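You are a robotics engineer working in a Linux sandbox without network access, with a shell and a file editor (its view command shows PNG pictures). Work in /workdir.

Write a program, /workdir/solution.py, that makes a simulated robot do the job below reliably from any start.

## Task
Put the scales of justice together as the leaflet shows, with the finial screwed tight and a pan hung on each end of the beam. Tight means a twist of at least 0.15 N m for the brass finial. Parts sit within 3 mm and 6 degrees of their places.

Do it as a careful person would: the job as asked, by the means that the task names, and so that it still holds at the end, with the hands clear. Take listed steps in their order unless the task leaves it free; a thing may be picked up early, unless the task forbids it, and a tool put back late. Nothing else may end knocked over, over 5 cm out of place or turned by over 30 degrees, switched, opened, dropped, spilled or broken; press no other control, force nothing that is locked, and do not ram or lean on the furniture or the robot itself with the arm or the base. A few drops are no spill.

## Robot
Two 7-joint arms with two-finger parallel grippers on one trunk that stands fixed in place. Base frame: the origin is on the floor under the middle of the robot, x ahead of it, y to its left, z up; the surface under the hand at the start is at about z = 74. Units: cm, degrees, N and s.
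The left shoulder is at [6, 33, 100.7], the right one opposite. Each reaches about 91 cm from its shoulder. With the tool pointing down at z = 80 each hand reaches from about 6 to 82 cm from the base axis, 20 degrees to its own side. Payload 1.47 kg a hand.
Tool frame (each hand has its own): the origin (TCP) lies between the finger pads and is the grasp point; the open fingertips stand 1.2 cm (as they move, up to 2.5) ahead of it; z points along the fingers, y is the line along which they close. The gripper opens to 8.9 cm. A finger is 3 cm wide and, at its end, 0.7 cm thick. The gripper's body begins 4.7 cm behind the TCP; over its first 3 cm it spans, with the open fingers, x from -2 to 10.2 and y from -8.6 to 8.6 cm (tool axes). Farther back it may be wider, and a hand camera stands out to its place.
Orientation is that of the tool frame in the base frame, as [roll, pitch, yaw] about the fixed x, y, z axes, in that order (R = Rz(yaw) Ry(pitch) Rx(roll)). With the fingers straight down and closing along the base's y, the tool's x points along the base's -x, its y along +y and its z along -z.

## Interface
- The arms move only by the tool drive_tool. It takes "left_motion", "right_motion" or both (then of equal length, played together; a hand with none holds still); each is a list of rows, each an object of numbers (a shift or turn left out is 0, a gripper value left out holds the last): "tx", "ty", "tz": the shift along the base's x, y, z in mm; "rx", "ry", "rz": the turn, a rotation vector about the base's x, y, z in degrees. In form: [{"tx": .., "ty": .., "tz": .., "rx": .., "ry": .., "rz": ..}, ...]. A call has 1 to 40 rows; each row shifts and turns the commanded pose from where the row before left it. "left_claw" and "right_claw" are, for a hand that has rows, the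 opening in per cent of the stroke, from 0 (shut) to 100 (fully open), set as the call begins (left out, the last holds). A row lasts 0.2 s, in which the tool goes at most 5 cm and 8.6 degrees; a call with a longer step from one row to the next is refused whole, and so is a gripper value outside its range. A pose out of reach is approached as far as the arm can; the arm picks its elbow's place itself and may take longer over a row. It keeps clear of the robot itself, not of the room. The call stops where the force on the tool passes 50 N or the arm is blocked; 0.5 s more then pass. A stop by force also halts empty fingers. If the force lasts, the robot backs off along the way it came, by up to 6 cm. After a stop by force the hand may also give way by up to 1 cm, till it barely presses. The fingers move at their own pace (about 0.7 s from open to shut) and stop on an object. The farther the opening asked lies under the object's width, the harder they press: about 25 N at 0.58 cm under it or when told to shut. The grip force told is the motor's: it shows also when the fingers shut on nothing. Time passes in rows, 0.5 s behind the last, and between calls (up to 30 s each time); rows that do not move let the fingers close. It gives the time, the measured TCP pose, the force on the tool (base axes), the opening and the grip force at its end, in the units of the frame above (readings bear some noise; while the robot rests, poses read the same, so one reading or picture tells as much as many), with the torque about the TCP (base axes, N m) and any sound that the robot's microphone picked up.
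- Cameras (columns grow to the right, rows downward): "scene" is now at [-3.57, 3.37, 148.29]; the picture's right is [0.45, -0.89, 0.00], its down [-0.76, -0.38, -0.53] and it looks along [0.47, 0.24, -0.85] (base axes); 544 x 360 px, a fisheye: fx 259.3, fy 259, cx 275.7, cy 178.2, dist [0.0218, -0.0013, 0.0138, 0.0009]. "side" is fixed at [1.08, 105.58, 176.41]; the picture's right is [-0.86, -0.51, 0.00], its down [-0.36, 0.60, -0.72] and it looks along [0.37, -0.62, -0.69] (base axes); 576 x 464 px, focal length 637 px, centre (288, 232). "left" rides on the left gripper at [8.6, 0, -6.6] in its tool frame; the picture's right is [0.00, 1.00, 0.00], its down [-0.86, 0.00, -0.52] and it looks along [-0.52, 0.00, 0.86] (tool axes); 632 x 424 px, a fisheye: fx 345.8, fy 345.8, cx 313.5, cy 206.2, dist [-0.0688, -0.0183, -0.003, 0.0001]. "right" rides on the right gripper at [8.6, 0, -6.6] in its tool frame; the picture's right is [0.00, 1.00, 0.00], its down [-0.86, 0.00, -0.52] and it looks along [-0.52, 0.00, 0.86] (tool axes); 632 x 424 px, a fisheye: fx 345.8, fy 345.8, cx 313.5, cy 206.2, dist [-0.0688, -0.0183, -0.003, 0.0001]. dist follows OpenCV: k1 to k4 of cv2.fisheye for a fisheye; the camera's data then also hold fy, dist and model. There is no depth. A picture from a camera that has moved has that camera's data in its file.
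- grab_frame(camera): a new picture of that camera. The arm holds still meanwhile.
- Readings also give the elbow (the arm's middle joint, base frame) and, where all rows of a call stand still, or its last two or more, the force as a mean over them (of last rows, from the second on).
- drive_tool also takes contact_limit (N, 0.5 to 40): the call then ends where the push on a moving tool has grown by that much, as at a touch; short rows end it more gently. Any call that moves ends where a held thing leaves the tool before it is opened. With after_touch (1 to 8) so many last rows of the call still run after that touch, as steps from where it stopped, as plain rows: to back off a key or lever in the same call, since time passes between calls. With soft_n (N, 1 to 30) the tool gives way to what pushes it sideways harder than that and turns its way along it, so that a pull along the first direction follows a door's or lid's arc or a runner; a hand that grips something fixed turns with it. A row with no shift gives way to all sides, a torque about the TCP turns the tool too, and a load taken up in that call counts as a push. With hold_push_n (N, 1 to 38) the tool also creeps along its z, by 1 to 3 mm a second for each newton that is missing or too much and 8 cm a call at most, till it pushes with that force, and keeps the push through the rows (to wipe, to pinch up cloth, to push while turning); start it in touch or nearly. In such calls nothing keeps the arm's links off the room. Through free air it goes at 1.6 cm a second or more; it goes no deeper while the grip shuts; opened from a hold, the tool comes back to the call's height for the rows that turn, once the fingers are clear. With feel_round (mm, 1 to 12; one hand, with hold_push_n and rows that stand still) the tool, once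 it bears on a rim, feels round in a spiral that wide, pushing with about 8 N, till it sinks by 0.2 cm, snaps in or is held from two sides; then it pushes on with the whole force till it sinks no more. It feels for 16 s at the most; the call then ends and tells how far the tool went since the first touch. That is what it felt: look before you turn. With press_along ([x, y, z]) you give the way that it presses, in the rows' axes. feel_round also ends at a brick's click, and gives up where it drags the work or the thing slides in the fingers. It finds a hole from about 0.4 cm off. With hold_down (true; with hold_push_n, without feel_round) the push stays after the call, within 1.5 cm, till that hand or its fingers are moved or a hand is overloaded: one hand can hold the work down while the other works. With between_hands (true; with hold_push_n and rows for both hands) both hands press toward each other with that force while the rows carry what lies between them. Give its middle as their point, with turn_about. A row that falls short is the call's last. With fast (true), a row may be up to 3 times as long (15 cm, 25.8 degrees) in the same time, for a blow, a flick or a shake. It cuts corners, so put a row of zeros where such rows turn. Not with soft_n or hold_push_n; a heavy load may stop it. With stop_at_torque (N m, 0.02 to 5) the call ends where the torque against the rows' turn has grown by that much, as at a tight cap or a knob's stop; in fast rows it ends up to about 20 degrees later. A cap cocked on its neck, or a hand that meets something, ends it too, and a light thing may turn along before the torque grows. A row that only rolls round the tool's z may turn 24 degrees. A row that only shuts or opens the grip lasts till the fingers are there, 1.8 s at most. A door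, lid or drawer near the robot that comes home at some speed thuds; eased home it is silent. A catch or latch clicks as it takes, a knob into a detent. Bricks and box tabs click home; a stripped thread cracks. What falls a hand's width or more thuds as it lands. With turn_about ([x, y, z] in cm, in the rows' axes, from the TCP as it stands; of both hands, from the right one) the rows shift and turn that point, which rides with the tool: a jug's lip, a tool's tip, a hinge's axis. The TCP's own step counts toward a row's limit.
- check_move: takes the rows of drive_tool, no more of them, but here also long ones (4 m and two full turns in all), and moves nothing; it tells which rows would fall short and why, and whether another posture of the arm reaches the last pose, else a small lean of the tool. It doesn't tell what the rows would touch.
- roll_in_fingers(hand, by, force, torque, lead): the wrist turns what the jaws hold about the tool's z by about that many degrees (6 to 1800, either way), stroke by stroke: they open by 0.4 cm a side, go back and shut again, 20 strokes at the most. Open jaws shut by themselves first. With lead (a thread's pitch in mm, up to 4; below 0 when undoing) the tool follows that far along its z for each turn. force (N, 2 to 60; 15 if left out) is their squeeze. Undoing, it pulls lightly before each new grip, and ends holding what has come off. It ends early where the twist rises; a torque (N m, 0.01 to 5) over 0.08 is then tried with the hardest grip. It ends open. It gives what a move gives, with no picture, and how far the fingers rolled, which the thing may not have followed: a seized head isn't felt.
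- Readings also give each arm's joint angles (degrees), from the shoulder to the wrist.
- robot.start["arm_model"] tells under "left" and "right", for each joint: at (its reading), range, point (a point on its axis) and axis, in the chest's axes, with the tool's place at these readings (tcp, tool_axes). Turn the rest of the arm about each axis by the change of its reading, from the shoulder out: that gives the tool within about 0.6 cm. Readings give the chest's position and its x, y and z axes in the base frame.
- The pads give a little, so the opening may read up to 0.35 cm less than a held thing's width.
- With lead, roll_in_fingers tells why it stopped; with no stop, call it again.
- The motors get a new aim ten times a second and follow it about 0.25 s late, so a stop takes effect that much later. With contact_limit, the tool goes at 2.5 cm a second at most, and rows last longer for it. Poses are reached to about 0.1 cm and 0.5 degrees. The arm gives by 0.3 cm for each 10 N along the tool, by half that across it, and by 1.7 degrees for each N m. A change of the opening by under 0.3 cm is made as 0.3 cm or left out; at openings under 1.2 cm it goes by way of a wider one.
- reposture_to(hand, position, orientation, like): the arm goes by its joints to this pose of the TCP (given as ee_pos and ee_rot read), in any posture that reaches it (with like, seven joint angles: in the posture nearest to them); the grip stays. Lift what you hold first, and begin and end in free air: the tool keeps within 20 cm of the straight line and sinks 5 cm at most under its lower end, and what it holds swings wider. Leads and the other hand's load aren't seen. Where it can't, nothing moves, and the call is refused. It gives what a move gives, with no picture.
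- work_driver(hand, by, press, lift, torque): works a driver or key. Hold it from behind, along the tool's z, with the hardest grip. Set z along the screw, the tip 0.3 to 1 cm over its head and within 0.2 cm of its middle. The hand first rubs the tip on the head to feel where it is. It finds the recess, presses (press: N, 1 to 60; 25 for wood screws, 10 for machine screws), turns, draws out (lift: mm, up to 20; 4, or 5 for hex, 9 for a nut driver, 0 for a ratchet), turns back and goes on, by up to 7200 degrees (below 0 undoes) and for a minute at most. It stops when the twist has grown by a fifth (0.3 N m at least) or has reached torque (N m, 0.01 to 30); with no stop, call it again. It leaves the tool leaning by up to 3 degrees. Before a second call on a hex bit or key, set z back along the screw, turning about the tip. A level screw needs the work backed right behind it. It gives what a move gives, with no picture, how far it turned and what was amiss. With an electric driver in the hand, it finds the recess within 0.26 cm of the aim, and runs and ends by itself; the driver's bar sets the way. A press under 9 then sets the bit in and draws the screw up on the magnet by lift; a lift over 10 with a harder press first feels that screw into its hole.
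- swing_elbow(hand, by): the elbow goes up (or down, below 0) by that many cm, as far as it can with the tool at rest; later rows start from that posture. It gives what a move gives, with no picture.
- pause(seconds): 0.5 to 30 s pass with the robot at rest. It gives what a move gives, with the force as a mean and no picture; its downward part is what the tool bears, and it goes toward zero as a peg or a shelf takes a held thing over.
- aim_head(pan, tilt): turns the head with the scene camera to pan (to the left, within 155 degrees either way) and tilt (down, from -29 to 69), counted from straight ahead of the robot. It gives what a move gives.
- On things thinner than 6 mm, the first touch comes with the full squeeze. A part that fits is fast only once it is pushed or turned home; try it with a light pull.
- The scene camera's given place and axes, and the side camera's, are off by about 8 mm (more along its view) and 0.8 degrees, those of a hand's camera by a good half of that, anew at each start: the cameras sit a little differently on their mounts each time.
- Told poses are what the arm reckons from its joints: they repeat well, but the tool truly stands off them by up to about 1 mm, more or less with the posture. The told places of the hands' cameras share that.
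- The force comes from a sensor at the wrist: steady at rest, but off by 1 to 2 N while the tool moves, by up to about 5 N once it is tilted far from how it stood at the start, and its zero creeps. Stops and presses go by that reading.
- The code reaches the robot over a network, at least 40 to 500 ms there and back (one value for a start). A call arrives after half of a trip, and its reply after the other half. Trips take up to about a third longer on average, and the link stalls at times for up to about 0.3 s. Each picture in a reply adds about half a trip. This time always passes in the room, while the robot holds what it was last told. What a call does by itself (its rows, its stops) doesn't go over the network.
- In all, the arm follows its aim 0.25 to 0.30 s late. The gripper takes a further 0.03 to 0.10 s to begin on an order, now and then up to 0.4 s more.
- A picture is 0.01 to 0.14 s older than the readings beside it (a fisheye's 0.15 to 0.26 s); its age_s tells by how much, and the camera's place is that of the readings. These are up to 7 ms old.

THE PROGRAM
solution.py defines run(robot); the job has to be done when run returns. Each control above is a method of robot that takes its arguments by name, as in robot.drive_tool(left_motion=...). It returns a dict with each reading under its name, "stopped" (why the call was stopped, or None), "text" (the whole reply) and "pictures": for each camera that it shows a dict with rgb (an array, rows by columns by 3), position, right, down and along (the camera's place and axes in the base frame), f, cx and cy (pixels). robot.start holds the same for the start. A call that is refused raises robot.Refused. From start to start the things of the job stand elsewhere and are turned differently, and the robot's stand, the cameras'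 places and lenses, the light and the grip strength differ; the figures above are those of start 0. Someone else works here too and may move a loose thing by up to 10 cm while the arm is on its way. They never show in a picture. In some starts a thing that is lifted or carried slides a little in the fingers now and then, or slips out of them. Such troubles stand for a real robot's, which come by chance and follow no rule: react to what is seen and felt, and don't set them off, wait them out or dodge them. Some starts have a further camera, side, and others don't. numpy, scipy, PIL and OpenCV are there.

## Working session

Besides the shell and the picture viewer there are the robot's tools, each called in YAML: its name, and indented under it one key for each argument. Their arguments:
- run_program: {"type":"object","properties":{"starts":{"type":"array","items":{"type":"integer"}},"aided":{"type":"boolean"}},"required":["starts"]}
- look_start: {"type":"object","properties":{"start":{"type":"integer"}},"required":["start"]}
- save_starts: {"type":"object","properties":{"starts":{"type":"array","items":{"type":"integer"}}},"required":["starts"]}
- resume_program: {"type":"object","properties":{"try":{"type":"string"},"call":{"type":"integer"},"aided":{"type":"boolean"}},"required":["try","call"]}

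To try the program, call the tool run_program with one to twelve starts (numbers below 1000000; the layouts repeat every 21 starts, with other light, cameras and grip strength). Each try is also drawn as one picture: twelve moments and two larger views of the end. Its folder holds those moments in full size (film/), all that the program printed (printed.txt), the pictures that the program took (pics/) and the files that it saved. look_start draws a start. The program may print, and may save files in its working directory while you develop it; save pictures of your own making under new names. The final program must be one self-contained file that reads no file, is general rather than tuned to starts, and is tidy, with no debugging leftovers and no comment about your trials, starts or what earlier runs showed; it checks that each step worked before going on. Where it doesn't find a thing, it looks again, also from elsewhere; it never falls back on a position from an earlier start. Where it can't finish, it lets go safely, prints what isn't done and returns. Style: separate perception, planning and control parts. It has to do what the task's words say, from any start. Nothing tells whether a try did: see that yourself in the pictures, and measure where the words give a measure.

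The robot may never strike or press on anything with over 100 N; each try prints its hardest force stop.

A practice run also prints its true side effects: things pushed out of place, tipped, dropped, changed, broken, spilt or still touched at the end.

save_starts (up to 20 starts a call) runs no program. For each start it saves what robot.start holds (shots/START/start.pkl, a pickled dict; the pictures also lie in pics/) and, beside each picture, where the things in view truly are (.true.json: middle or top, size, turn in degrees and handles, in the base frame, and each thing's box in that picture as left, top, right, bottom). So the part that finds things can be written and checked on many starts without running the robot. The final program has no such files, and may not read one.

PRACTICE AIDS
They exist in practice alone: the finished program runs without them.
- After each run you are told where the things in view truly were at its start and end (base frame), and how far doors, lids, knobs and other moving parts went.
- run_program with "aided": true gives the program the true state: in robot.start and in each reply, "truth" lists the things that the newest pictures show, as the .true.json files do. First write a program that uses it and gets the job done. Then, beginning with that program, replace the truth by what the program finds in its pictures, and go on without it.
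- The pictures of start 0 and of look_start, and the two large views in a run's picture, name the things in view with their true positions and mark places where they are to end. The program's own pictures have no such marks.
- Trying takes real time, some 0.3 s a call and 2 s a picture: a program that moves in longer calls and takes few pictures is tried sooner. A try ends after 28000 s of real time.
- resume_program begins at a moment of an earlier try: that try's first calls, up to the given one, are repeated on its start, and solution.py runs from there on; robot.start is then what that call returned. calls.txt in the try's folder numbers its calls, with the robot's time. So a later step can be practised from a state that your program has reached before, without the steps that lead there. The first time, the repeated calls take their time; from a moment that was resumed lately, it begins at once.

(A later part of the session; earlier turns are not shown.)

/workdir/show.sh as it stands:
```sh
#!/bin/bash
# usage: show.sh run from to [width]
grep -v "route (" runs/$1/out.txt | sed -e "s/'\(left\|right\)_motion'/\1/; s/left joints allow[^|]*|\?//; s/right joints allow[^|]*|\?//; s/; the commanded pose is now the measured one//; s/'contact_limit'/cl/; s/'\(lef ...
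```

```bash
cd /workdir && ./show.sh 021_start23 1 400 190
```

```text
   #1 t=1 drive {left: 4} -> p[35.3, 60.25, 107.98] r[-180.0, 0.0, -180.0] F[-0.1, 0.3, 0.0] T0.0 w8.88 J[-39, -15, -3, 114, -1, 81, 138] 
   #2 t=5 repos {'hand': 'left', 'position': [44.0, 52.0, 108.0]} -> p[44.02, 51.98, 108.03] r[-180.0, 0.1, -0.3] F[-0.3, 0.2, 0.0] T0.0 w8.88 J[-23, -10, -3, 109, -1, 81, -26] 
   #3 t=7 drive {right: 5} -> p[56.61, -25.81, 108.02] r[180.0, 0.1, 180.0] F[0.4, 0.1, 0.5] T-0.01 w8.88 J[-59, 32, 90, 89, -32, 91, -149] 
   #4 t=10 repos {'hand': 'right', 'position': [44.0, -52.0, 108.0]} -> p[44.0, -51.96, 108.01] r[-180.0, -0.2, 0.1] F[-0.3, 0.5, 0.4] T-0.01 w8.88 J[-28, -11, 1, 110, 0, 81, -27] 
   #5 t=14 drive {right: 17} -> p[57.99, -8.05, 103.04] r[-179.8, -34.9, -0.1] F[-0.9, -1.5, 1.0] T0.11 w8.88 J[-4, 0, 33, 119, -30, 34, 50] 
  view 1 call 7
   #8 t=18 drive {right: 12} -> p[57.99, -6.02, 102.98] r[179.9, -11.7, -69.8] F[-0.5, 0.4, 0.7] T0.01 w8.88 J[13, 26, 27, 74, -23, 86, 110] 
  view 2 call 10
   #11 t=26 drive {right: 27} -> p[57.94, -5.98, 103.02] r[179.7, -14.9, 110.1] F[0.8, -0.2, 0.3] T0.01 w8.88 J[-24, 36, 66, 81, -18, 79, -71] 
  view 3 call 13
   #14 t=31 drive {right: 18} -> p[43.95, -51.97, 108.01] r[-179.8, 0.3, -0.2] F[-0.1, 0.2, 0.3] T-0.01 w8.88 J[-67, -13, 35, 109, 8, 82, -33] 
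   #15 t=33 repos {'hand': 'right', 'position': [44.0, -52.0, 108.0]} -> p[44.06, -51.99, 107.95] r[179.9, -0.2, -0.2] F[-0.2, 0.3, 0.3] T0.0 w8.88 J[-26, -11, 0, 110, 0, 80, -26] 
   #16 t=35 drive {left: 8} -> p[58.05, 40.02, 102.99] r[179.9, -35.1, 0.4] F[0.1, 0.5, 0.4] T-0.03 w8.88 J[-13, -12, 5, 134, 14, 24, -19] 
  view 4 call 18
   #19 t=40 drive {left: 16} -> p[57.99, 23.95, 103.03] r[-180.0, -15.1, 90.0] F[0.5, -0.4, 0.4] T0.01 w8.88 J[-3, 14, 23, 91, -20, 82, 113] 
  view 5 call 21
   #22 t=47 drive {left: 27} -> p[58.03, 32.07, 102.97] r[-179.8, -15.1, -89.9] F[-0.2, 0.6, 0.4] T0.03 w8.88 J[-38, 10, 36, 97, 9, 75, -95] 
  view 6 call 24
  _confirm (0.2s) plinth True [47.28 -6.86 73.98] yaw 145.7 lean 0.0 fit 0.81 rise -0.00
  _confirm (0.3s) pan True [76.33 19.14 73.98] yaw 61.2 lean 0.0 fit 0.93 rise 0.00
  _confirm (0.2s) pan True [76.92 32.22 73.98] yaw 106.1 lean 0.0 fit 0.91 rise 0.00
  _confirm (0.2s) beam True [69.77 -5.81 73.96] yaw 145.5 lean 0.0 fit 0.86 rise 0.00
  _confirm (0.1s) column True [79.72 44.43 73.98] yaw -0.0 lean 0.0 fit 0.90 rise 0.00
  _confirm (0.1s) finial True [50.1  18.03 75.21] yaw 44.5 lean 90.0 fit 0.78 rise 0.00
  survey (7.5s) plinth [47.28 -6.86 73.98] yaw 145.7 lean 0.0; pan [76.33 19.14 73.98] yaw 61.2 lean 0.0; pan [76.92 32.22 73.98] yaw 106.1 lean 0.0; beam [69.77 -5.81 73.96] yaw 145.5 lean 
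  workable (1.4s) [47.28 -6.86 73.98] yaw 145.7 lean 0.0 True
  choose (0.9s) column cost 5.0 left w3.20 tool [79.57 44.39 85.43] tilt 12 -> seat [47.28 -6.86 76.98] yaw 145.7 lean 0.0
   #25 t=60 drive {left: 1, claw: 51.7} -> p[57.98, 31.98, 102.96] r[180.0, -15.1, -89.9] F[-0.2, 0.1, 0.0] T0.01 w4.59 J[-38, 10, 36, 97, 9, 75, -95] 
   #26 t=64 drive {left: 17} -> p[77.94, 43.93, 93.24] r[180.0, -12.0, 15.1] F[-0.1, 0.5, 0.7] T-0.01 w4.59 J[-12, 48, 7, 56, -8, 64, 10] 
  view 7 call 28
  _confirm (0.0s) column True [79.58 44.36 73.98] yaw -0.0 lean 0.0 fit 0.88 rise 0.00
   #29 t=66 drive {left: 1} -> p[78.05, 43.94, 92.31] r[180.0, -12.0, 15.1] F[0.2, -0.1, 0.6] T0.01 w4.59 J[-12, 48, 7, 57, -8, 63, 10] 
   #30 t=70 drive {left: 17, cl: 6.0} -> p[79.34, 44.4, 85.41] r[180.0, -12.0, 15.1] F[0.1, 0.3, 0.1] T0.0 w4.59 J[-12, 55, 6, 56, -8, 57, 10] 
   #31 t=71 drive {left: 1, claw: 0.0} -> p[79.36, 44.37, 85.42] r[-179.9, -12.0, 15.1] F[0.0, 0.2, 0.2] T-0.01 w3.27 J[-12, 55, 6, 56, -8, 57, 10] 
   #32 t=77 drive {left: 26} -> p[47.06, -6.73, 103.79] r[-179.8, -11.9, -34.3] F[0.3, 0.7, -3.7] T-0.01 w3.24 J[18, 10, 29, 98, -9, 62, 16] 
  view 8 call 34
  locate_held (0.1s) [47.33 -6.92 92.58] yaw 146.3 lean 0.5 in tool [-2.03  0.06 11.03] fit 0.87
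  _confirm (0.0s) plinth True [47.42 -6.77 73.98] yaw 145.7 lean 0.0 fit 0.82 rise -0.04
   #35 t=80 drive {left: 6, cl: 6.0} -> p[47.24, -6.65, 102.01] r[-179.8, -11.9, -34.7] F[-0.4, 0.0, -3.7] T0.01 w3.24 J[18, 10, 29, 100, -9, 59, 15] 
  view 9 call 37
  locate_held (0.1s) [47.4  -6.86 90.83] yaw 145.8 lean 0.5 in tool [-2.03  0.09 10.99] fit 0.89
  _confirm (0.0s) plinth True [47.37 -6.74 73.98] yaw 145.6 lean 0.0 fit 0.80 rise -0.04
   #38 t=82 drive {left: 1, cl: 6.0} -> p[47.2, -6.6, 101.99] r[-179.5, -11.4, -34.8] F[-0.1, 0.2, -3.8] T0.0 w3.24 J[18, 11, 29, 100, -9, 60, 15] 
   #39 t=91 drive {left: 40, cl: 3.0} -> p[47.19, -6.63, 92.21] r[-179.5, -11.4, -34.8] F[0.1, 0.3, -3.5] T0.0 w3.24 J[19, 16, 27, 110, -14, 46, 19] 
   #40 t=95 drive {left: 21, cl: 3.0} -> p[47.2, -6.67, 88.39] r[-179.5, -11.5, -34.8] F[0.3, 0.3, -2.2] T-0.01 w3.24 J[20, 19, 26, 112, -17, 40, 21]  stopped in row 18 (left hand): the forc
   #41 t=96 drive {left: 1, claw: 51.7} -> p[47.21, -6.68, 88.41] r[-179.5, -11.5, -34.8] F[0.0, 0.4, 0.4] T-0.01 w4.59 J[20, 19, 26, 112, -17, 40, 21] 
   #42 t=99 drive {left: 11} -> p[45.79, -5.84, 96.25] r[-179.5, -11.5, -34.8] F[-0.3, 0.6, 0.4] T-0.02 w4.59 J[18, 10, 28, 110, -10, 50, 17] 
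  view 10 call 44
  _confirm (0.1s) plinth True [47.38 -6.78 73.98] yaw 145.6 lean 0.0 fit 0.85 rise 0.05
  deviation (0.0s) column [-0.01 -0.01  0.06] yaw 0.0 lean 0.1 fit 0.87
the column sits 0.6 mm and 0.1 degrees from its place
  choose (0.2s) beam cost 5.1 right w1.95 tool [69.77 -5.81 76.66] tilt 0 -> seat [47.38 -6.78 87.98] yaw 145.6 lean 0.0
   #45 t=105 drive {left: 21} -> p[43.99, 52.01, 107.92] r[179.9, -0.1, -0.4] F[0.0, 0.2, 0.0] T0.0 w4.59 J[-17, -11, -9, 110, -2, 81, -26] 
   #46 t=106 repos {'hand': 'left', 'position': [44.0, 52.0, 108.0]} -> p[43.94, 52.04, 108.02] r[-180.0, -0.1, 0.1] F[-0.1, -0.1, 0.1] T0.0 w4.59 J[-26, -11, -1, 110, 0, 81, -26] 
   #47 t=107 drive {right: 1, claw: 37.6} -> p[44.0, -52.0, 107.99] r[179.9, -0.3, -0.2] F[0.4, 0.3, 0.1] T-0.01 w3.32 J[-26, -11, 0, 110, 0, 80, -26] 
   #48 t=112 drive {right: 22} -> p[69.79, -5.81, 84.61] r[179.8, 0.1, -34.5] F[0.3, 0.4, 0.0] T-0.01 w3.32 J[18, 55, 9, 55, -8, 71, 61] 
  view 11 call 50
  _confirm (0.0s) beam True [69.77 -5.85 73.96] yaw 145.4 lean 0.0 fit 0.79 rise 0.00
   #51 t=115 drive {right: 1} -> p[69.78, -5.8, 83.85] r[180.0, 0.0, -34.5] F[0.2, 0.4, 1.0] T-0.02 w3.32 J[18, 55, 9, 56, -8, 70, 61] 
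   #52 t=119 drive {right: 17, cl: 6.0} -> p[69.78, -5.83, 76.63] r[179.9, 0.1, -34.5] F[-0.1, 0.5, 0.1] T0.0 w3.32 J[17, 60, 11, 58, -11, 62, 62] 
   #53 t=120 drive {right: 1, claw: 0.0} -> p[69.77, -5.83, 76.63] r[179.8, 0.1, -34.5] F[-0.5, 0.6, 0.4] T-0.01 w2.00 J[17, 60, 11, 58, -11, 62, 62] 
   #54 t=123 drive {right: 14} -> p[47.31, -6.76, 95.01] r[180.0, 0.1, -34.4] F[0.2, 0.4, -1.1] T-0.01 w2.00 J[18, 5, 14, 114, -1, 61, 68] 
  view 12 call 56
  locate_held (0.2s) [47.3  -6.87 92.7 ] yaw 145.5 lean 0.3 in tool [0.04 0.11 2.35] fit 0.72
  _confirm (0.1s) plinth True [47.37 -6.87 73.98] yaw 145.7 lean 0.0 fit 0.78 rise 0.03
   #57 t=126 drive {right: 1, cl: 6.0} -> p[47.38, -6.71, 94.7] r[-179.9, 0.4, -34.4] F[0.2, 0.6, -1.4] T0.0 w2.00 J[18, 5, 14, 114, -1, 61, 68] 
   #58 t=128 drive {right: 6, cl: 6.0} -> p[47.36, -6.78, 93.15] r[-179.8, 0.5, -34.4] F[0.1, 0.3, -1.4] T-0.01 w2.00 J[18, 6, 14, 116, -1, 58, 68] 
  view 13 call 60
  locate_held (0.2s) [47.32 -6.85 90.84] yaw 145.5 lean 0.3 in tool [0.03 0.09 2.34] fit 0.62
  _confirm (0.0s) plinth True [47.36 -6.85 73.98] yaw 145.6 lean 0.0 fit 0.81 rise 0.03
   #61 t=130 drive {right: 1, cl: 6.0} -> p[47.36, -6.78, 93.17] r[-179.8, 0.5, -34.4] F[0.5, 0.4, -1.4] T-0.01 w2.00 J[18, 6, 14, 116, -1, 58, 68] 
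   #62 t=133 drive {right: 17, cl: 3.0} -> p[47.43, -6.81, 91.17] r[-179.8, 0.5, -34.4] F[0.5, -0.1, -1.4] T-0.01 w2.00 J[18, 8, 14, 118, -2, 55, 68]  stopped in row 11 (right hand): the for
   #63 t=146 drive {right: 1, 'hold_push_n': 4, 'feel_round': 4, 'press_along': [0, 0, -1]} -> p[47.4, -7.08, 90.69] r[-179.1, 0.3, -34.5] F[2.7, 2.9, 0.1] T-0.03 w2.00 J[18, 7, 14, 119, -1,
   #64 t=147 drive {right: 1, claw: 37.6} -> p[47.32, -7.11, 90.7] r[-179.2, 0.3, -34.5] F[0.4, 0.1, 0.1] T-0.02 w3.35 J[18, 7, 14, 119, -1, 53, 68] 
   #65 t=149 drive {right: 10} -> p[47.36, -7.2, 98.69] r[-179.1, 0.3, -34.5] F[0.3, 0.4, -0.1] T-0.01 w3.35 J[18, 2, 14, 111, 0, 66, 66] 
  view 14 call 67
  _confirm (0.1s) plinth True [47.4  -6.96 73.98] yaw 145.5 lean 0.0 fit 0.76 rise 0.06
  deviation (0.0s) beam [-0.02 -0.01  0.17] yaw 0.0 lean 0.2 fit 0.80
  _confirm (0.1s) plinth True [47.39 -6.95 73.98] yaw 145.4 lean 0.0 fit 0.76 rise 0.05
  deviation (0.0s) beam [-0.02 -0.01  0.21] yaw 0.0 lean 0.4 fit 0.81
the beam sits 2.1 mm and 0.4 degrees from its place
  choose (3.3s) finial cost 10.3 left w2.45 tool [47.9  15.87 76.77] tilt 60 -> table [42.   20.   73.98] yaw 0.0 lean 0.0
   #68 t=158 drive {right: 16} -> p[44.0, -52.04, 108.01] r[179.8, -0.1, 0.1] F[0.0, 0.1, 0.3] T-0.02 w3.35 J[-8, -11, -16, 110, -3, 81, -24] 
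   #69 t=159 repos {'hand': 'right', 'position': [44.0, -52.0, 108.0]} -> p[44.04, -52.01, 107.98] r[179.8, 0.0, 0.1] F[0.0, 0.3, -0.2] T-0.01 w3.35 J[-26, -10, -1, 110, 0, 81, -26] 
   #70 t=160 drive {left: 1, claw: 43.3} -> p[43.96, 52.02, 108.0] r[-180.0, -0.1, 0.1] F[0.0, 0.0, 0.5] T0.0 w3.81 J[-26, -11, -1, 110, 0, 81, -26] 
   #71 t=161 drive {left: 1} -> p[43.96, 52.02, 108.0] r[-180.0, -0.1, 0.1] F[-0.1, 0.2, 0.5] T0.0 w3.81 J[-26, -11, -1, 110, 0, 81, -26] 
   #72 t=162 repos {'hand': 'left', 'position': [44.0, 52.0, 108.0]} -> p[43.96, 52.02, 108.0] r[-180.0, -0.1, 0.1] F[0.0, 0.2, 0.4] T0.0 w3.81 J[-26, -11, -1, 110, 0, 81, -26] 
there is no clear way for the left hand
  choose (3.8s) finial cost 10.5 left w2.45 tool [48.15 16.11 77.12] tilt 30 -> table [54.   16.   73.98] yaw 0.0 lean 0.0
   #73 t=172 drive {left: 24} -> p[45.26, 13.3, 84.01] r[-180.0, 29.9, -135.3] F[-0.2, 0.4, 0.7] T-0.04 w3.81 J[8, 6, 30, 136, -49, 46, -60] 
  view 15 call 75
  _confirm (0.0s) finial True [50.39 18.24 75.21] yaw -135.4 lean 90.0 fit 0.78 rise -0.00
   #76 t=174 drive {left: 1} -> p[45.97, 13.79, 83.16] r[-179.9, 29.9, -135.2] F[-0.2, 0.5, 0.3] T-0.04 w3.81 J[8, 8, 29, 136, -51, 45, -59] 
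   #77 t=178 drive {left: 16, cl: 6.0} -> p[48.54, 16.38, 77.07] r[-180.0, 29.9, -135.3] F[0.1, 0.5, 0.6] T-0.02 w3.81 J[5, 19, 26, 133, -66, 41, -50] 
   #78 t=179 drive {left: 1, claw: 0.0} -> p[48.55, 16.37, 77.09] r[-180.0, 29.9, -135.3] F[0.4, 0.6, 0.8] T-0.02 w2.48 J[5, 19, 26, 133, -66, 41, -50] 
   #79 t=184 drive {left: 22} -> p[55.01, 17.69, 79.21] r[-179.9, -59.9, -120.2] F[-0.8, 0.3, -0.3] T0.13 w2.48 J[-24, 51, 28, 90, 29, 78, -135] 
  view 16 call 81
  locate_held (0.1s) [54.   15.9  76.85] yaw 59.9 lean 9.7 in tool [-1.08  0.    2.96] fit 0.75
   #82 t=187 drive {left: 5, cl: 6.0} -> p[54.73, 17.38, 78.23] r[-179.9, -50.1, -120.2] F[-0.9, 0.3, -0.3] T0.11 w2.48 J[-21, 45, 26, 97, 26, 69, -133] 
   #83 t=189 drive {left: 11, cl: 3.0} -> p[54.83, 17.38, 76.9] r[-179.9, -50.1, -120.2] F[-0.7, 0.1, 0.4] T0.08 w2.48 J[-21, 47, 26, 97, 26, 68, -134]  stopped in row 9 (left hand): the for
   #84 t=190 drive {left: 1, claw: 43.3} -> p[54.83, 17.38, 76.9] r[-179.9, -50.1, -120.2] F[-0.7, 0.0, 0.6] T0.08 w3.81 J[-21, 47, 26, 97, 26, 68, -134] 
   #85 t=193 drive {left: 11} -> p[57.91, 22.73, 82.05] r[-179.7, -50.0, -120.3] F[-0.8, -0.1, 0.3] T0.07 w3.81 J[-24, 47, 25, 87, 24, 80, -132] 
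  view 17 call 87
  _confirm (0.0s) finial True [54.28 16.1  73.98] yaw 0.0 lean 0.0 fit 0.78 rise 0.00
  choose (1.5s) finial cost 4.0 left w2.45 tool [54.28 16.1  76.88] tilt 0 -> seat [47.39 -6.95 89.48] yaw 145.4 lean 0.0
   #88 t=202 drive {left: 27} -> p[54.25, 16.13, 84.87] r[180.0, 0.2, -0.1] F[-0.2, 0.2, 0.4] T0.0 w3.81 J[8, 17, 12, 117, -4, 47, 22] 
  view 18 call 90
  _confirm (0.0s) finial True [54.18 16.17 73.98] yaw -0.0 lean 0.0 fit 0.86 rise 0.00
   #91 t=204 drive {left: 1} -> p[54.2, 16.15, 83.92] r[180.0, 0.1, -0.1] F[-0.4, 0.1, 0.3] T0.0 w3.81 J[8, 18, 11, 117, -5, 46, 22] 
   #92 t=208 drive {left: 17, cl: 6.0} -> p[54.19, 16.14, 76.92] r[180.0, 0.1, -0.1] F[-0.2, 0.3, 0.4] T0.0 w3.81 J[10, 26, 10, 119, -7, 36, 24] 
   #93 t=210 drive {left: 1, claw: 0.0} -> p[54.2, 16.15, 76.91] r[180.0, 0.1, -0.1] F[-0.2, 0.3, 0.5] T0.0 w2.40 J[10, 26, 10, 119, -7, 36, 24] 
   #94 t=213 drive {left: 15} -> p[47.35, -7.08, 95.27] r[-179.7, -0.1, -4.4] F[-0.2, 0.3, -0.5] T-0.01 w2.40 J[28, 22, 20, 92, -8, 68, 45] 
  view 19 call 96
  locate_held (0.1s) [47.37 -6.98 92.42] yaw 175.6 lean 2.1 in tool [-0.02 -0.04  2.85] fit 0.68
  _confirm (0.1s) plinth True [47.43 -6.84 73.98] yaw 145.5 lean 0.0 fit 0.75 rise 0.12
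  deviation (0.0s) beam [-0.01  0.01  0.05] yaw 0.1 lean 0.1 fit 0.68
  _confirm (0.1s) plinth True [47.43 -6.84 73.98] yaw 145.4 lean 0.0 fit 0.74 rise 0.12
   #97 t=217 drive {left: 6, cl: 6.0} -> p[47.53, -6.85, 93.65] r[179.9, 1.9, -4.4] F[-0.1, 0.2, -0.6] T-0.01 w2.40 J[27, 24, 20, 92, -7, 67, 44] 
  view 20 call 99
  locate_held (0.1s) [47.43 -6.84 90.85] yaw 175.5 lean 0.1 in tool [ 0.   -0.02  2.82] fit 0.69
  _confirm (0.1s) plinth True [47.43 -6.85 73.98] yaw 145.5 lean 0.0 fit 0.76 rise 0.14
  deviation (0.0s) beam [-0.01 -0.    0.06] yaw -0.0 lean 0.1 fit 0.67
  _confirm (0.1s) plinth True [47.43 -6.85 73.98] yaw 145.5 lean 0.0 fit 0.75 rise 0.14
   #100 t=219 drive {left: 1, cl: 6.0} -> p[47.52, -6.86, 93.67] r[179.9, 1.9, -4.5] F[-0.2, 0.1, -0.6] T0.0 w2.40 J[27, 24, 20, 92, -7, 67, 44] 
   #101 t=221 drive {left: 11, cl: 3.0} -> p[47.52, -6.89, 93.22] r[179.9, 1.9, -4.5] F[-0.4, 0.6, -0.6] T0.0 w2.40 J[27, 24, 20, 92, -7, 67, 44]  stopped in row 5 (left hand): the force on 
   #102 t=234 drive {left: 1, 'hold_push_n': 4, 'feel_round': 4, 'press_along': [0, 0, -1]} -> p[47.54, -6.8, 92.4] r[180.0, 2.3, -4.7] F[-0.6, -0.3, 0.0] T0.0 w2.32 J[27, 25, 20, 92, -7, 66
   #103 t=235 drive {left: 1, claw: 43.3} -> p[47.54, -6.8, 92.4] r[180.0, 2.3, -4.7] F[-0.2, 0.0, -0.1] T0.0 w3.83 J[27, 25, 20, 92, -7, 66, 44] 
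   #104 t=238 drive {left: 10} -> p[47.82, -6.87, 100.38] r[179.9, 2.3, -4.7] F[-0.2, 0.0, 0.2] T-0.01 w3.83 J[28, 23, 20, 82, -6, 78, 43] 
  view 21 call 106
  _confirm (0.1s) plinth True [47.38 -6.81 73.98] yaw 145.3 lean 0.0 fit 0.69 rise 0.06
  deviation (0.0s) beam [-0.03  0.03 -0.01] yaw 0.0 lean 0.3 fit 0.67
  _confirm (0.1s) plinth True [47.39 -6.83 73.98] yaw 145.3 lean 0.0 fit 0.69 rise 0.06
  deviation (0.0s) finial [ 0.01 -0.03  0.02] yaw -0.0 lean 0.2 fit 0.71
the finial sits 0.4 mm and 0.2 degrees from its place
   #107 t=242 drive {left: 9} -> p[47.42, -6.78, 95.38] r[179.8, -0.1, -44.9] F[-0.3, 0.1, 0.4] T0.0 w3.83 J[23, 22, 25, 92, -10, 68, 5] 
  view 22 call 109
  _confirm (0.1s) plinth True [47.41 -6.79 73.98] yaw 145.4 lean 0.0 fit 0.71 rise 0.06
  deviation (0.0s) beam [-0.02  0.01  0.09] yaw 0.1 lean 0.7 fit 0.69
  _confirm (0.1s) plinth True [47.42 -6.8  73.98] yaw 145.3 lean 0.0 fit 0.71 rise 0.06
   #110 t=244 drive {left: 1} -> p[47.42, -6.81, 95.2] r[179.8, -0.1, -44.9] F[-0.2, 0.2, 0.3] T0.0 w3.83 J[23, 22, 25, 92, -10, 67, 5] 
   #111 t=246 drive {left: 8, cl: 6.0} -> p[47.49, -6.78, 92.38] r[179.8, -0.2, -44.9] F[-0.3, 0.1, 0.5] T0.0 w3.83 J[23, 24, 25, 95, -11, 63, 6] 
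   #112 t=307 roll_ {'hand': 'left', 'by': 1800, 'force': 15, 'torque': 0.2, 'lead': 0.8} -> p[47.43, -6.84, 92.15] r[-179.6, 0.6, 124.3] F[-0.4, 0.3, 0.4] T0.0 w3.56 J[3, 31, 50, 95, -25, 6
   #113 t=374 roll_ {'hand': 'left', 'by': 1800, 'force': 15, 'torque': 0.2, 'lead': 0.8} -> p[47.45, -6.81, 91.96] r[-179.6, 0.1, 134.1] F[-0.3, 0.0, 0.8] T0.0 w3.56 J[6, 30, 47, 95, -23, 6
   #114 t=394 roll_ {'hand': 'left', 'by': 1800, 'force': 15, 'torque': 0.2, 'lead': 0.8} -> p[47.42, -6.8, 91.94] r[179.7, -0.3, -75.9] F[-0.2, -0.1, 0.5] T-0.01 w3.56 J[25, 24, 22, 96, -9,
   #115 t=395 drive {left: 1, claw: 0.0} -> p[47.42, -6.8, 91.94] r[179.7, -0.3, -75.9] F[-0.3, 0.2, 0.6] T-0.03 w2.32 J[25, 24, 22, 96, -9, 62, -26] 
   #116 t=396 drive {left: 20, 'stop_at_torque': 0.2} -> p[47.42, -6.8, 91.94] r[179.7, -0.3, -76.0] F[-0.2, -0.1, 0.5] T-0.01 w2.32 J[25, 24, 22, 96, -9, 62, -26]  stopped in row 3 (left ha
   #117 t=397 drive {left: 1, claw: 43.3} -> p[47.42, -6.8, 91.94] r[179.7, -0.3, -76.0] F[-0.2, 0.0, 0.5] T-0.01 w3.83 J[25, 24, 22, 96, -9, 62, -26] 
   #118 t=400 drive {left: 10} -> p[47.35, -6.76, 99.98] r[179.7, -0.3, -76.0] F[-0.4, 0.0, 0.4] T-0.01 w3.83 J[25, 21, 23, 87, -8, 74, -27] 
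  view 23 call 120
  _confirm (0.1s) plinth True [47.43 -6.82 73.98] yaw 145.2 lean 0.0 fit 0.85 rise 0.10
  deviation (0.0s) beam [-0.01  0.01  0.13] yaw -0.1 lean 0.5 fit 0.87
  _confirm (0.1s) plinth True [47.43 -6.81 73.98] yaw 145.4 lean 0.0 fit 0.86 rise 0.10
  deviation (0.0s) finial [ 0.01 -0.02  0.02] yaw 0.0 lean 0.1 fit 0.78
the finial sits 0.3 mm and 0.1 degrees from its place
the finial bears a twist of over 0.15 N m
  choose (8.7s) pan cost 5.5 left w2.20 tool [75.87 19.39 84.13] tilt 12 -> seat [40.43 -1.99 81.43] yaw 145.4 lean 0.0
  choose (9.5s) pan cost 5.5 left w2.20 tool [76.42 32.07 84.13] tilt 12 -> seat [40.43 -1.99 81.43] yaw 145.4 lean 0.0
   #121 t=424 drive {left: 18} -> p[74.8, 31.61, 91.97] r[180.0, -12.1, 16.1] F[0.0, 0.2, 0.5] T-0.01 w3.83 J[4, 37, -3, 76, -2, 56, 19] 
  view 24 call 123
  _confirm (0.0s) pan True [76.82 32.2  73.98] yaw 106.5 lean 0.0 fit 0.92 rise 0.00
   #124 t=426 drive {left: 1} -> p[74.95, 31.64, 91.02] r[-180.0, -12.1, 16.6] F[-0.6, 0.0, 1.4] T-0.01 w3.83 J[4, 38, -3, 76, -2, 54, 20] 
   #125 t=430 drive {left: 17, cl: 6.0} -> p[76.25, 32.07, 84.12] r[-180.0, -12.1, 16.6] F[-0.2, -0.3, 1.1] T-0.01 w3.83 J[4, 45, -3, 76, -2, 48, 20] 
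   #126 t=431 drive {left: 1, claw: 0.0} -> p[76.24, 32.07, 84.1] r[-180.0, -12.1, 16.6] F[-0.3, -0.3, 1.0] T0.0 w2.19 J[4, 45, -3, 76, -2, 48, 20] 
   #127 t=437 drive {left: 21} -> p[35.01, 1.27, 94.14] r[179.9, -11.7, 55.3] F[-0.3, 0.4, 0.2] T-0.03 w2.19 J[33, -4, 19, 125, -11, 62, 114] 
  view 25 call 129
  locate_held (0.1s) [35.3   1.64 84.33] yaw 145.0 lean 0.9 in tool [-1.55  0.02  9.7 ] fit 0.82
  _confirm (0.1s) plinth True [47.36 -6.88 73.98] yaw 145.3 lean 0.0 fit 0.80 rise 0.17
  deviation (0.0s) beam [0.01 0.   0.02] yaw 0.1 lean 0.1 fit 0.84
  _confirm (0.1s) plinth True [47.36 -6.88 73.98] yaw 145.3 lean 0.0 fit 0.81 rise 0.17
   #130 t=440 drive {left: 1, cl: 6.0} -> p[34.84, 1.04, 93.8] r[-179.6, -12.7, 55.7] F[-0.3, 0.0, 0.4] T-0.02 w2.19 J[34, -2, 20, 124, -12, 63, 115] 
   #131 t=443 drive {left: 11, cl: 6.0} -> p[38.17, -1.24, 93.85] r[-179.6, -12.7, 55.7] F[-0.4, -0.2, 0.3] T-0.03 w2.19 J[33, 5, 19, 116, -15, 65, 116] 
  view 26 call 133
  locate_held (0.1s) [38.47 -0.65 84.02] yaw 145.6 lean 0.1 in tool [-1.51  0.04  9.72] fit 0.88
  _confirm (0.1s) plinth True [47.39 -6.92 73.98] yaw 145.4 lean 0.0 fit 0.71 rise 0.11
  deviation (0.0s) beam [ 0.01 -0.    0.03] yaw 0.1 lean 0.1 fit 0.83
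  _confirm (0.1s) plinth True [47.39 -6.92 73.98] yaw 145.3 lean 0.0 fit 0.72 rise 0.11
   #134 t=447 drive {left: 7, cl: 6.0} -> p[40.01, -2.56, 93.82] r[-179.6, -12.7, 55.7] F[-0.3, -0.1, 0.2] T-0.02 w2.19 J[34, 9, 19, 111, -16, 66, 116] 
  view 27 call 136
  locate_held (0.1s) [40.34 -2.   84.03] yaw 145.6 lean 0.1 in tool [-1.51  0.03  9.71] fit 0.84
  _confirm (0.1s) plinth True [47.39 -6.91 73.98] yaw 145.3 lean 0.0 fit 0.80 rise 0.12
  deviation (0.0s) beam [-0.   -0.    0.02] yaw 0.1 lean 0.1 fit 0.81
  _confirm (0.1s) plinth True [47.39 -6.91 73.98] yaw 145.3 lean 0.0 fit 0.79 rise 0.12
   #137 t=450 drive {left: 4, cl: 6.0} -> p[40.01, -2.63, 93.25] r[-179.6, -12.7, 55.7] F[0.0, 0.0, -0.1] T-0.01 w2.19 J[34, 10, 19, 111, -17, 65, 116] 
  view 28 call 139
  locate_held (0.2s) [40.38 -2.03 83.45] yaw 145.5 lean 0.1 in tool [-1.47  0.05  9.69] fit 0.81
  _confirm (0.1s) plinth True [47.4  -6.88 73.98] yaw 145.2 lean 0.0 fit 0.76 rise 0.13
  deviation (0.0s) beam [ 0.03 -0.02  0.09] yaw -0.0 lean 0.1 fit 0.83
  _confirm (0.1s) plinth True [47.4  -6.87 73.98] yaw 145.3 lean 0.0 fit 0.76 rise 0.14
   #140 t=453 drive {left: 1, cl: 6.0} -> p[40.0, -2.61, 93.23] r[-179.6, -12.7, 55.7] F[-0.2, 0.0, -0.2] T-0.01 w2.19 J[34, 10, 19, 111, -17, 65, 116] 
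   #141 t=455 drive {left: 13, cl: 3.0} -> p[40.0, -2.62, 91.56] r[-179.6, -12.7, 55.7] F[-0.6, 0.2, 1.0] T-0.02 w2.19 J[34, 11, 19, 113, -18, 63, 117]  stopped in row 10 (left hand): the fo
   #142 t=456 drive {left: 1, claw: 40.4} -> p[40.0, -2.62, 91.56] r[-179.6, -12.7, 55.7] F[-0.3, 0.1, 0.4] T-0.02 w3.59 J[34, 11, 19, 113, -18, 63, 117] 
   #143 t=459 drive {left: 10} -> p[39.06, -4.14, 99.48] r[-179.6, -12.7, 55.7] F[-0.4, 0.0, 0.5] T-0.03 w3.59 J[35, 8, 20, 103, -15, 75, 115] 
  view 29 call 145
  _confirm (0.1s) plinth True [47.37 -6.87 73.98] yaw 145.3 lean 0.0 fit 0.77 rise 0.12
  deviation (0.0s) beam [-0.01 -0.    0.02] yaw 0.1 lean 0.1 fit 0.78
  _confirm (0.1s) plinth True [47.37 -6.87 73.98] yaw 145.2 lean 0.0 fit 0.78 rise 0.12
  deviation (0.0s) pan [ 0.02  0.01 -0.17] yaw -0.3 lean 0.9 fit 0.85
the pan sits 1.7 mm and 0.9 degrees from its place
  choose (4.5s) pan cost 5.6 left w2.20 tool [75.87 19.39 84.13] tilt 12 -> seat [ 54.38 -11.68  81.43] yaw -34.5 lean 0.0
   #146 t=469 drive {left: 17} -> p[74.4, 20.22, 91.96] r[180.0, -11.8, -28.6] F[-0.7, -0.2, 0.8] T0.01 w3.59 J[-3, 41, 18, 72, -10, 58, -14] 
  view 30 call 148
  _confirm (0.0s) pan True [76.23 19.2  73.98] yaw 61.5 lean 0.0 fit 0.89 rise 0.00
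   #149 t=471 drive {left: 1} -> p[74.5, 20.15, 91.05] r[180.0, -11.8, -28.6] F[-0.1, -0.2, 1.1] T-0.01 w3.59 J[-3, 41, 18, 72, -10, 57, -14] 
   #150 t=475 drive {left: 17, cl: 6.0} -> p[75.81, 19.38, 84.06] r[180.0, -11.8, -28.6] F[-0.5, -0.1, 0.8] T0.0 w3.59 J[-1, 49, 17, 71, -11, 50, -13] 
   #151 t=476 drive {left: 1, claw: 0.0} -> p[75.81, 19.38, 84.06] r[180.0, -11.8, -28.6] F[-0.5, -0.1, 0.9] T-0.01 w2.19 J[-1, 49, 17, 71, -11, 50, -13] 
   #152 t=481 drive {left: 17} -> p[59.37, -8.57, 94.12] r[-179.8, -12.1, 55.4] F[-0.2, 0.2, 0.0] T-0.02 w2.19 J[43, 49, -1, 49, -11, 84, 99] 
  view 31 call 154
  locate_held (0.1s) [59.6  -8.21 84.09] yaw 146.3 lean 0.4 in tool [-1.67  0.01  9.88] fit 0.82
  _confirm (0.1s) plinth True [47.24 -6.85 73.98] yaw 145.1 lean 0.0 fit 0.77 rise 0.15
  deviation (0.0s) beam [ 0.   -0.01  0.06] yaw -0.2 lean 0.4 fit 0.80
  _confirm (0.1s) plinth True [47.24 -6.85 73.98] yaw 145.2 lean 0.0 fit 0.76 rise 0.16
   #155 t=486 drive {left: 14, cl: 6.0} -> p[56.02, -13.41, 93.97] r[-179.8, -12.1, 54.4] F[-0.2, 0.2, 0.0] T-0.03 w2.19 J[47, 54, -1, 41, -11, 88, 102] 
  view 32 call 157
  locate_held (0.1s) [ 56.28 -12.95  84.09] yaw 144.4 lean 0.2 in tool [-1.58 -0.03  9.77] fit 0.82
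  _confirm (0.1s) plinth True [47.2  -6.8  73.98] yaw 145.3 lean 0.0 fit 0.67 rise 0.06
  deviation (0.0s) beam [-0.03 -0.02  0.12] yaw -0.2 lean 0.8 fit 0.72
  _confirm (0.1s) plinth True [47.2  -6.79 73.98] yaw 145.5 lean 0.0 fit 0.68 rise 0.06
   #158 t=490 drive {left: 7, cl: 6.0} -> p[54.08, -12.11, 93.9] r[-179.9, -12.1, 55.4] F[-0.2, 0.0, 0.1] T-0.02 w2.19 J[46, 44, 2, 58, -14, 81, 106] 
  view 33 call 160
  locate_held (0.1s) [ 54.31 -11.67  84.01] yaw 145.3 lean 0.2 in tool [-1.6  -0.05  9.76] fit 0.80
  _confirm (0.1s) plinth True [47.22 -6.83 73.98] yaw 145.5 lean 0.0 fit 0.69 rise 0.08
  deviation (0.0s) beam [-0.03  0.02 -0.03] yaw -0.2 lean 0.6 fit 0.63
  _confirm (0.1s) plinth True [47.23 -6.83 73.98] yaw 145.7 lean 0.0 fit 0.68 rise 0.08
   #161 t=493 drive {left: 4, cl: 6.0} -> p[54.04, -12.08, 93.33] r[-179.9, -12.1, 55.4] F[-0.3, 0.1, 0.1] T-0.02 w2.19 J[46, 44, 2, 59, -14, 80, 106] 
  view 34 call 163
  locate_held (0.1s) [ 54.29 -11.64  83.46] yaw 145.3 lean 0.2 in tool [-1.58 -0.03  9.74] fit 0.79
  _confirm (0.1s) plinth True [47.2  -6.82 73.98] yaw 145.7 lean 0.0 fit 0.67 rise 0.07
  deviation (0.0s) beam [-0.02 -0.01  0.08] yaw 0.2 lean 0.7 fit 0.74
  _confirm (0.1s) plinth True [47.21 -6.82 73.98] yaw 145.5 lean 0.0 fit 0.68 rise 0.08
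   #164 t=495 drive {left: 1, cl: 6.0} -> p[54.04, -12.08, 93.31] r[-179.9, -12.1, 55.4] F[-0.2, 0.1, 0.1] T-0.02 w2.19 J[46, 44, 2, 59, -14, 80, 106] 
   #165 t=498 drive {left: 13, cl: 3.0} -> p[54.03, -12.1, 91.58] r[-179.9, -12.1, 55.4] F[-0.6, 0.0, 1.1] T-0.02 w2.19 J[46, 44, 2, 61, -14, 78, 106]  stopped in row 10 (left hand): the for
   #166 t=499 drive {left: 1, claw: 40.4} -> p[54.01, -12.09, 91.56] r[179.7, -11.8, 55.5] F[-0.5, 0.2, 1.0] T-0.02 w3.59 J[46, 44, 2, 62, -14, 77, 106] 
   #167 t=502 drive {left: 11} -> p[53.06, -13.42, 99.49] r[179.6, -11.7, 55.5] F[-0.4, -0.3, 1.0] T-0.02 w3.59 J[48, 47, 2, 44, -13, 92, 105] 
  view 35 call 169
  _confirm (0.1s) plinth True [47.24 -6.82 73.98] yaw 145.5 lean 0.0 fit 0.63 rise 0.09
  deviation (0.0s) beam [ 0.03  0.01 -0.03] yaw -0.1 lean 0.5 fit 0.75
  _confirm (0.1s) plinth True [47.26 -6.82 73.98] yaw 145.6 lean 0.0 fit 0.62 rise 0.10
  deviation (0.0s) pan [ 0.02 -0.03  0.33] yaw 0.0 lean 0.3 fit 0.90
   #170 t=509 drive {left: 24} -> p[43.86, 52.04, 107.96] r[-179.6, -0.1, 0.0] F[-0.6, 0.0, 0.2] T-0.01 w3.59 J[-10, -11, -15, 110, -3, 81, -24] 
   #171 t=510 repos {'hand': 'left', 'position': [44.0, 52.0, 108.0]} -> p[44.01, 51.98, 108.0] r[179.9, 0.1, 0.0] F[-0.9, -0.1, 0.5] T-0.01 w3.59 J[-25, -10, -2, 110, 0, 81, -26] 
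   #172 t=511 drive {right: 1, claw: 100.0} -> p[44.02, -52.02, 107.99] r[179.8, -0.1, 0.1] F[0.4, 1.0, -0.4] T-0.02 w8.88 J[-25, -10, -1, 110, 0, 81, -26] 
   #173 t=516 drive {right: 21} -> p[44.85, 7.04, 100.24] r[-179.8, -30.1, -80.0] F[-1.2, 2.0, -0.4] T0.04 w8.88 J[44, 38, 20, 60, -32, 107, 140] 
  view 36 call 175
   #176 t=520 drive {right: 11} -> p[34.09, -2.06, 100.2] r[179.8, -30.0, -20.0] F[-1.2, 0.1, 0.5] T0.02 w8.88 J[36, -17, 24, 132, -26, 60, 92] 
  view 37 call 178
   #179 t=524 drive {right: 11} -> p[36.48, -15.79, 100.19] r[-179.9, -30.0, 39.9] F[0.2, -0.6, 0.1] T0.03 w8.88 J[47, -51, -20, 161, -16, 39, 0] 
  view 38 call 181
   #182 t=528 drive {right: 12} -> p[49.67, -20.63, 100.11] r[180.0, -30.1, 99.7] F[1.8, 0.8, -0.3] T0.11 w8.88 J[93, -30, -79, 119, 0, 64, -85] 
  view 39 call 184
  _confirm (0.1s) plinth True [47.48 -6.74 73.98] yaw 145.6 lean 0.0 fit 0.74 rise 0.06
  deviation (0.0s) beam [0.02 0.01 0.05] yaw -0.0 lean 0.3 fit 0.81
  _confirm (0.1s) plinth True [47.48 -6.74 73.98] yaw 145.6 lean 0.0 fit 0.74 rise 0.05
  deviation (0.1s) pan [ 0.02 -0.2   0.05] yaw -0.6 lean 0.2 fit 0.86
the pan sits 2.1 mm and 0.6 degrees from its place
   #185 t=534 drive {right: 17} -> p[43.95, -52.03, 107.98] r[179.8, 0.1, -0.2] F[0.4, 1.2, -0.7] T-0.03 w8.88 J[34, -18, -51, 109, -15, 83, -14] 
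   #186 t=536 repos {'hand': 'right', 'position': [44.0, -52.0, 108.0]} -> p[43.98, -51.96, 107.99] r[-179.9, 0.0, 0.2] F[0.1, 1.1, -0.4] T-0.02 w8.88 J[-26, -10, -1, 110, 0, 81, -27] 
   #187 t=540 drive {right: 18} -> p[34.3, -1.97, 100.15] r[-179.9, -29.9, -20.2] F[-1.2, -0.4, 0.2] T0.04 w8.88 J[1, -28, 54, 133, -8, 55, 77] 
  view 40 call 189
  view 41 call 191
  _confirm (0.1s) plinth True [47.49 -6.97 73.98] yaw 145.5 lean 0.0 fit 0.70 rise -0.04
  deviation (0.0s) beam [-0.01  0.   -0.02] yaw -0.2 lean 0.3 fit 0.81
  _confirm (0.1s) plinth True [47.51 -6.99 73.98] yaw 145.6 lean 0.0 fit 0.70 rise -0.07
  deviation (0.0s) pan [0.1  0.03 0.29] yaw -0.5 lean 0.1 fit 0.85
   #192 t=547 drive {right: 18} -> p[43.99, -52.08, 107.96] r[179.8, 0.0, -0.4] F[0.6, 1.2, -0.1] T-0.01 w8.88 J[-18, -11, -8, 110, -2, 81, -25] 
   #193 t=548 repos {'hand': 'right', 'position': [44.0, -52.0, 108.0]} -> p[44.03, -51.99, 108.01] r[180.0, 0.0, 0.0] F[0.5, 1.4, -0.1] T-0.02 w8.88 J[-23, -10, -3, 110, 0, 81, -26] 
   #194 t=553 drive {right: 21} -> p[45.06, 6.75, 100.15] r[180.0, -30.1, -80.0] F[-1.4, 1.7, -0.3] T0.07 w8.88 J[44, 38, 19, 61, -31, 107, 139] 
  view 42 call 196
   #197 t=557 drive {right: 11} -> p[34.34, -2.29, 100.16] r[-179.9, -30.2, -20.1] F[-0.9, -0.1, 0.3] T0.02 w8.88 J[37, -17, 23, 133, -27, 60, 92] 
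  view 43 call 199
   #200 t=561 drive {right: 11} -> p[36.78, -15.93, 100.2] r[179.9, -29.6, 40.0] F[0.4, -0.5, 0.2] T0.03 w8.88 J[47, -50, -21, 160, -17, 39, 0] 
  view 44 call 202
   #203 t=565 drive {right: 12} -> p[49.98, -20.74, 100.12] r[-179.9, -30.1, 100.0] F[0.9, 1.1, -0.2] T0.06 w8.88 J[94, -29, -81, 118, 2, 65, -87] 
  view 45 call 205
  _confirm (0.2s) plinth True [47.45 -6.78 73.98] yaw 145.7 lean 0.0 fit 0.72 rise 0.05
  deviation (0.0s) beam [0.02 0.01 0.07] yaw -0.0 lean 0.2 fit 0.84
  _confirm (0.1s) plinth True [47.44 -6.74 73.98] yaw 145.8 lean 0.0 fit 0.71 rise 0.01
  deviation (0.1s) pan [-0.04  0.13  0.19] yaw -0.5 lean 0.1 fit 0.89
the pan sits 2.3 mm and 0.5 degrees from its place
  view 46 call 207
  _confirm (0.1s) plinth True [47.44 -6.74 73.98] yaw 145.8 lean 0.0 fit 0.71 rise -0.00
  deviation (0.0s) beam [0.01 0.01 0.06] yaw -0.0 lean 0.2 fit 0.85
  _confirm (0.1s) plinth True [47.44 -6.74 73.98] yaw 145.8 lean 0.0 fit 0.71 rise -0.00
  deviation (0.0s) pan [-0.   -0.11  0.11] yaw -0.2 lean 0.2 fit 0.90
the pan sits 1.6 mm and 0.3 degrees from its place
   #208 t=572 drive {right: 16} -> p[43.95, -52.07, 108.0] r[179.8, 0.2, 0.1] F[0.3, 1.2, -0.3] T-0.01 w8.88 J[33, -18, -51, 109, -14, 83, -14] 
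   #209 t=574 repos {'hand': 'right', 'position': [44.0, -52.0, 108.0]} -> p[43.98, -51.96, 108.02] r[179.9, 0.2, 0.0] F[0.5, 1.2, -0.1] T-0.01 w8.88 J[-26, -10, -1, 110, 0, 81, -26] 
The scales are put together.
```

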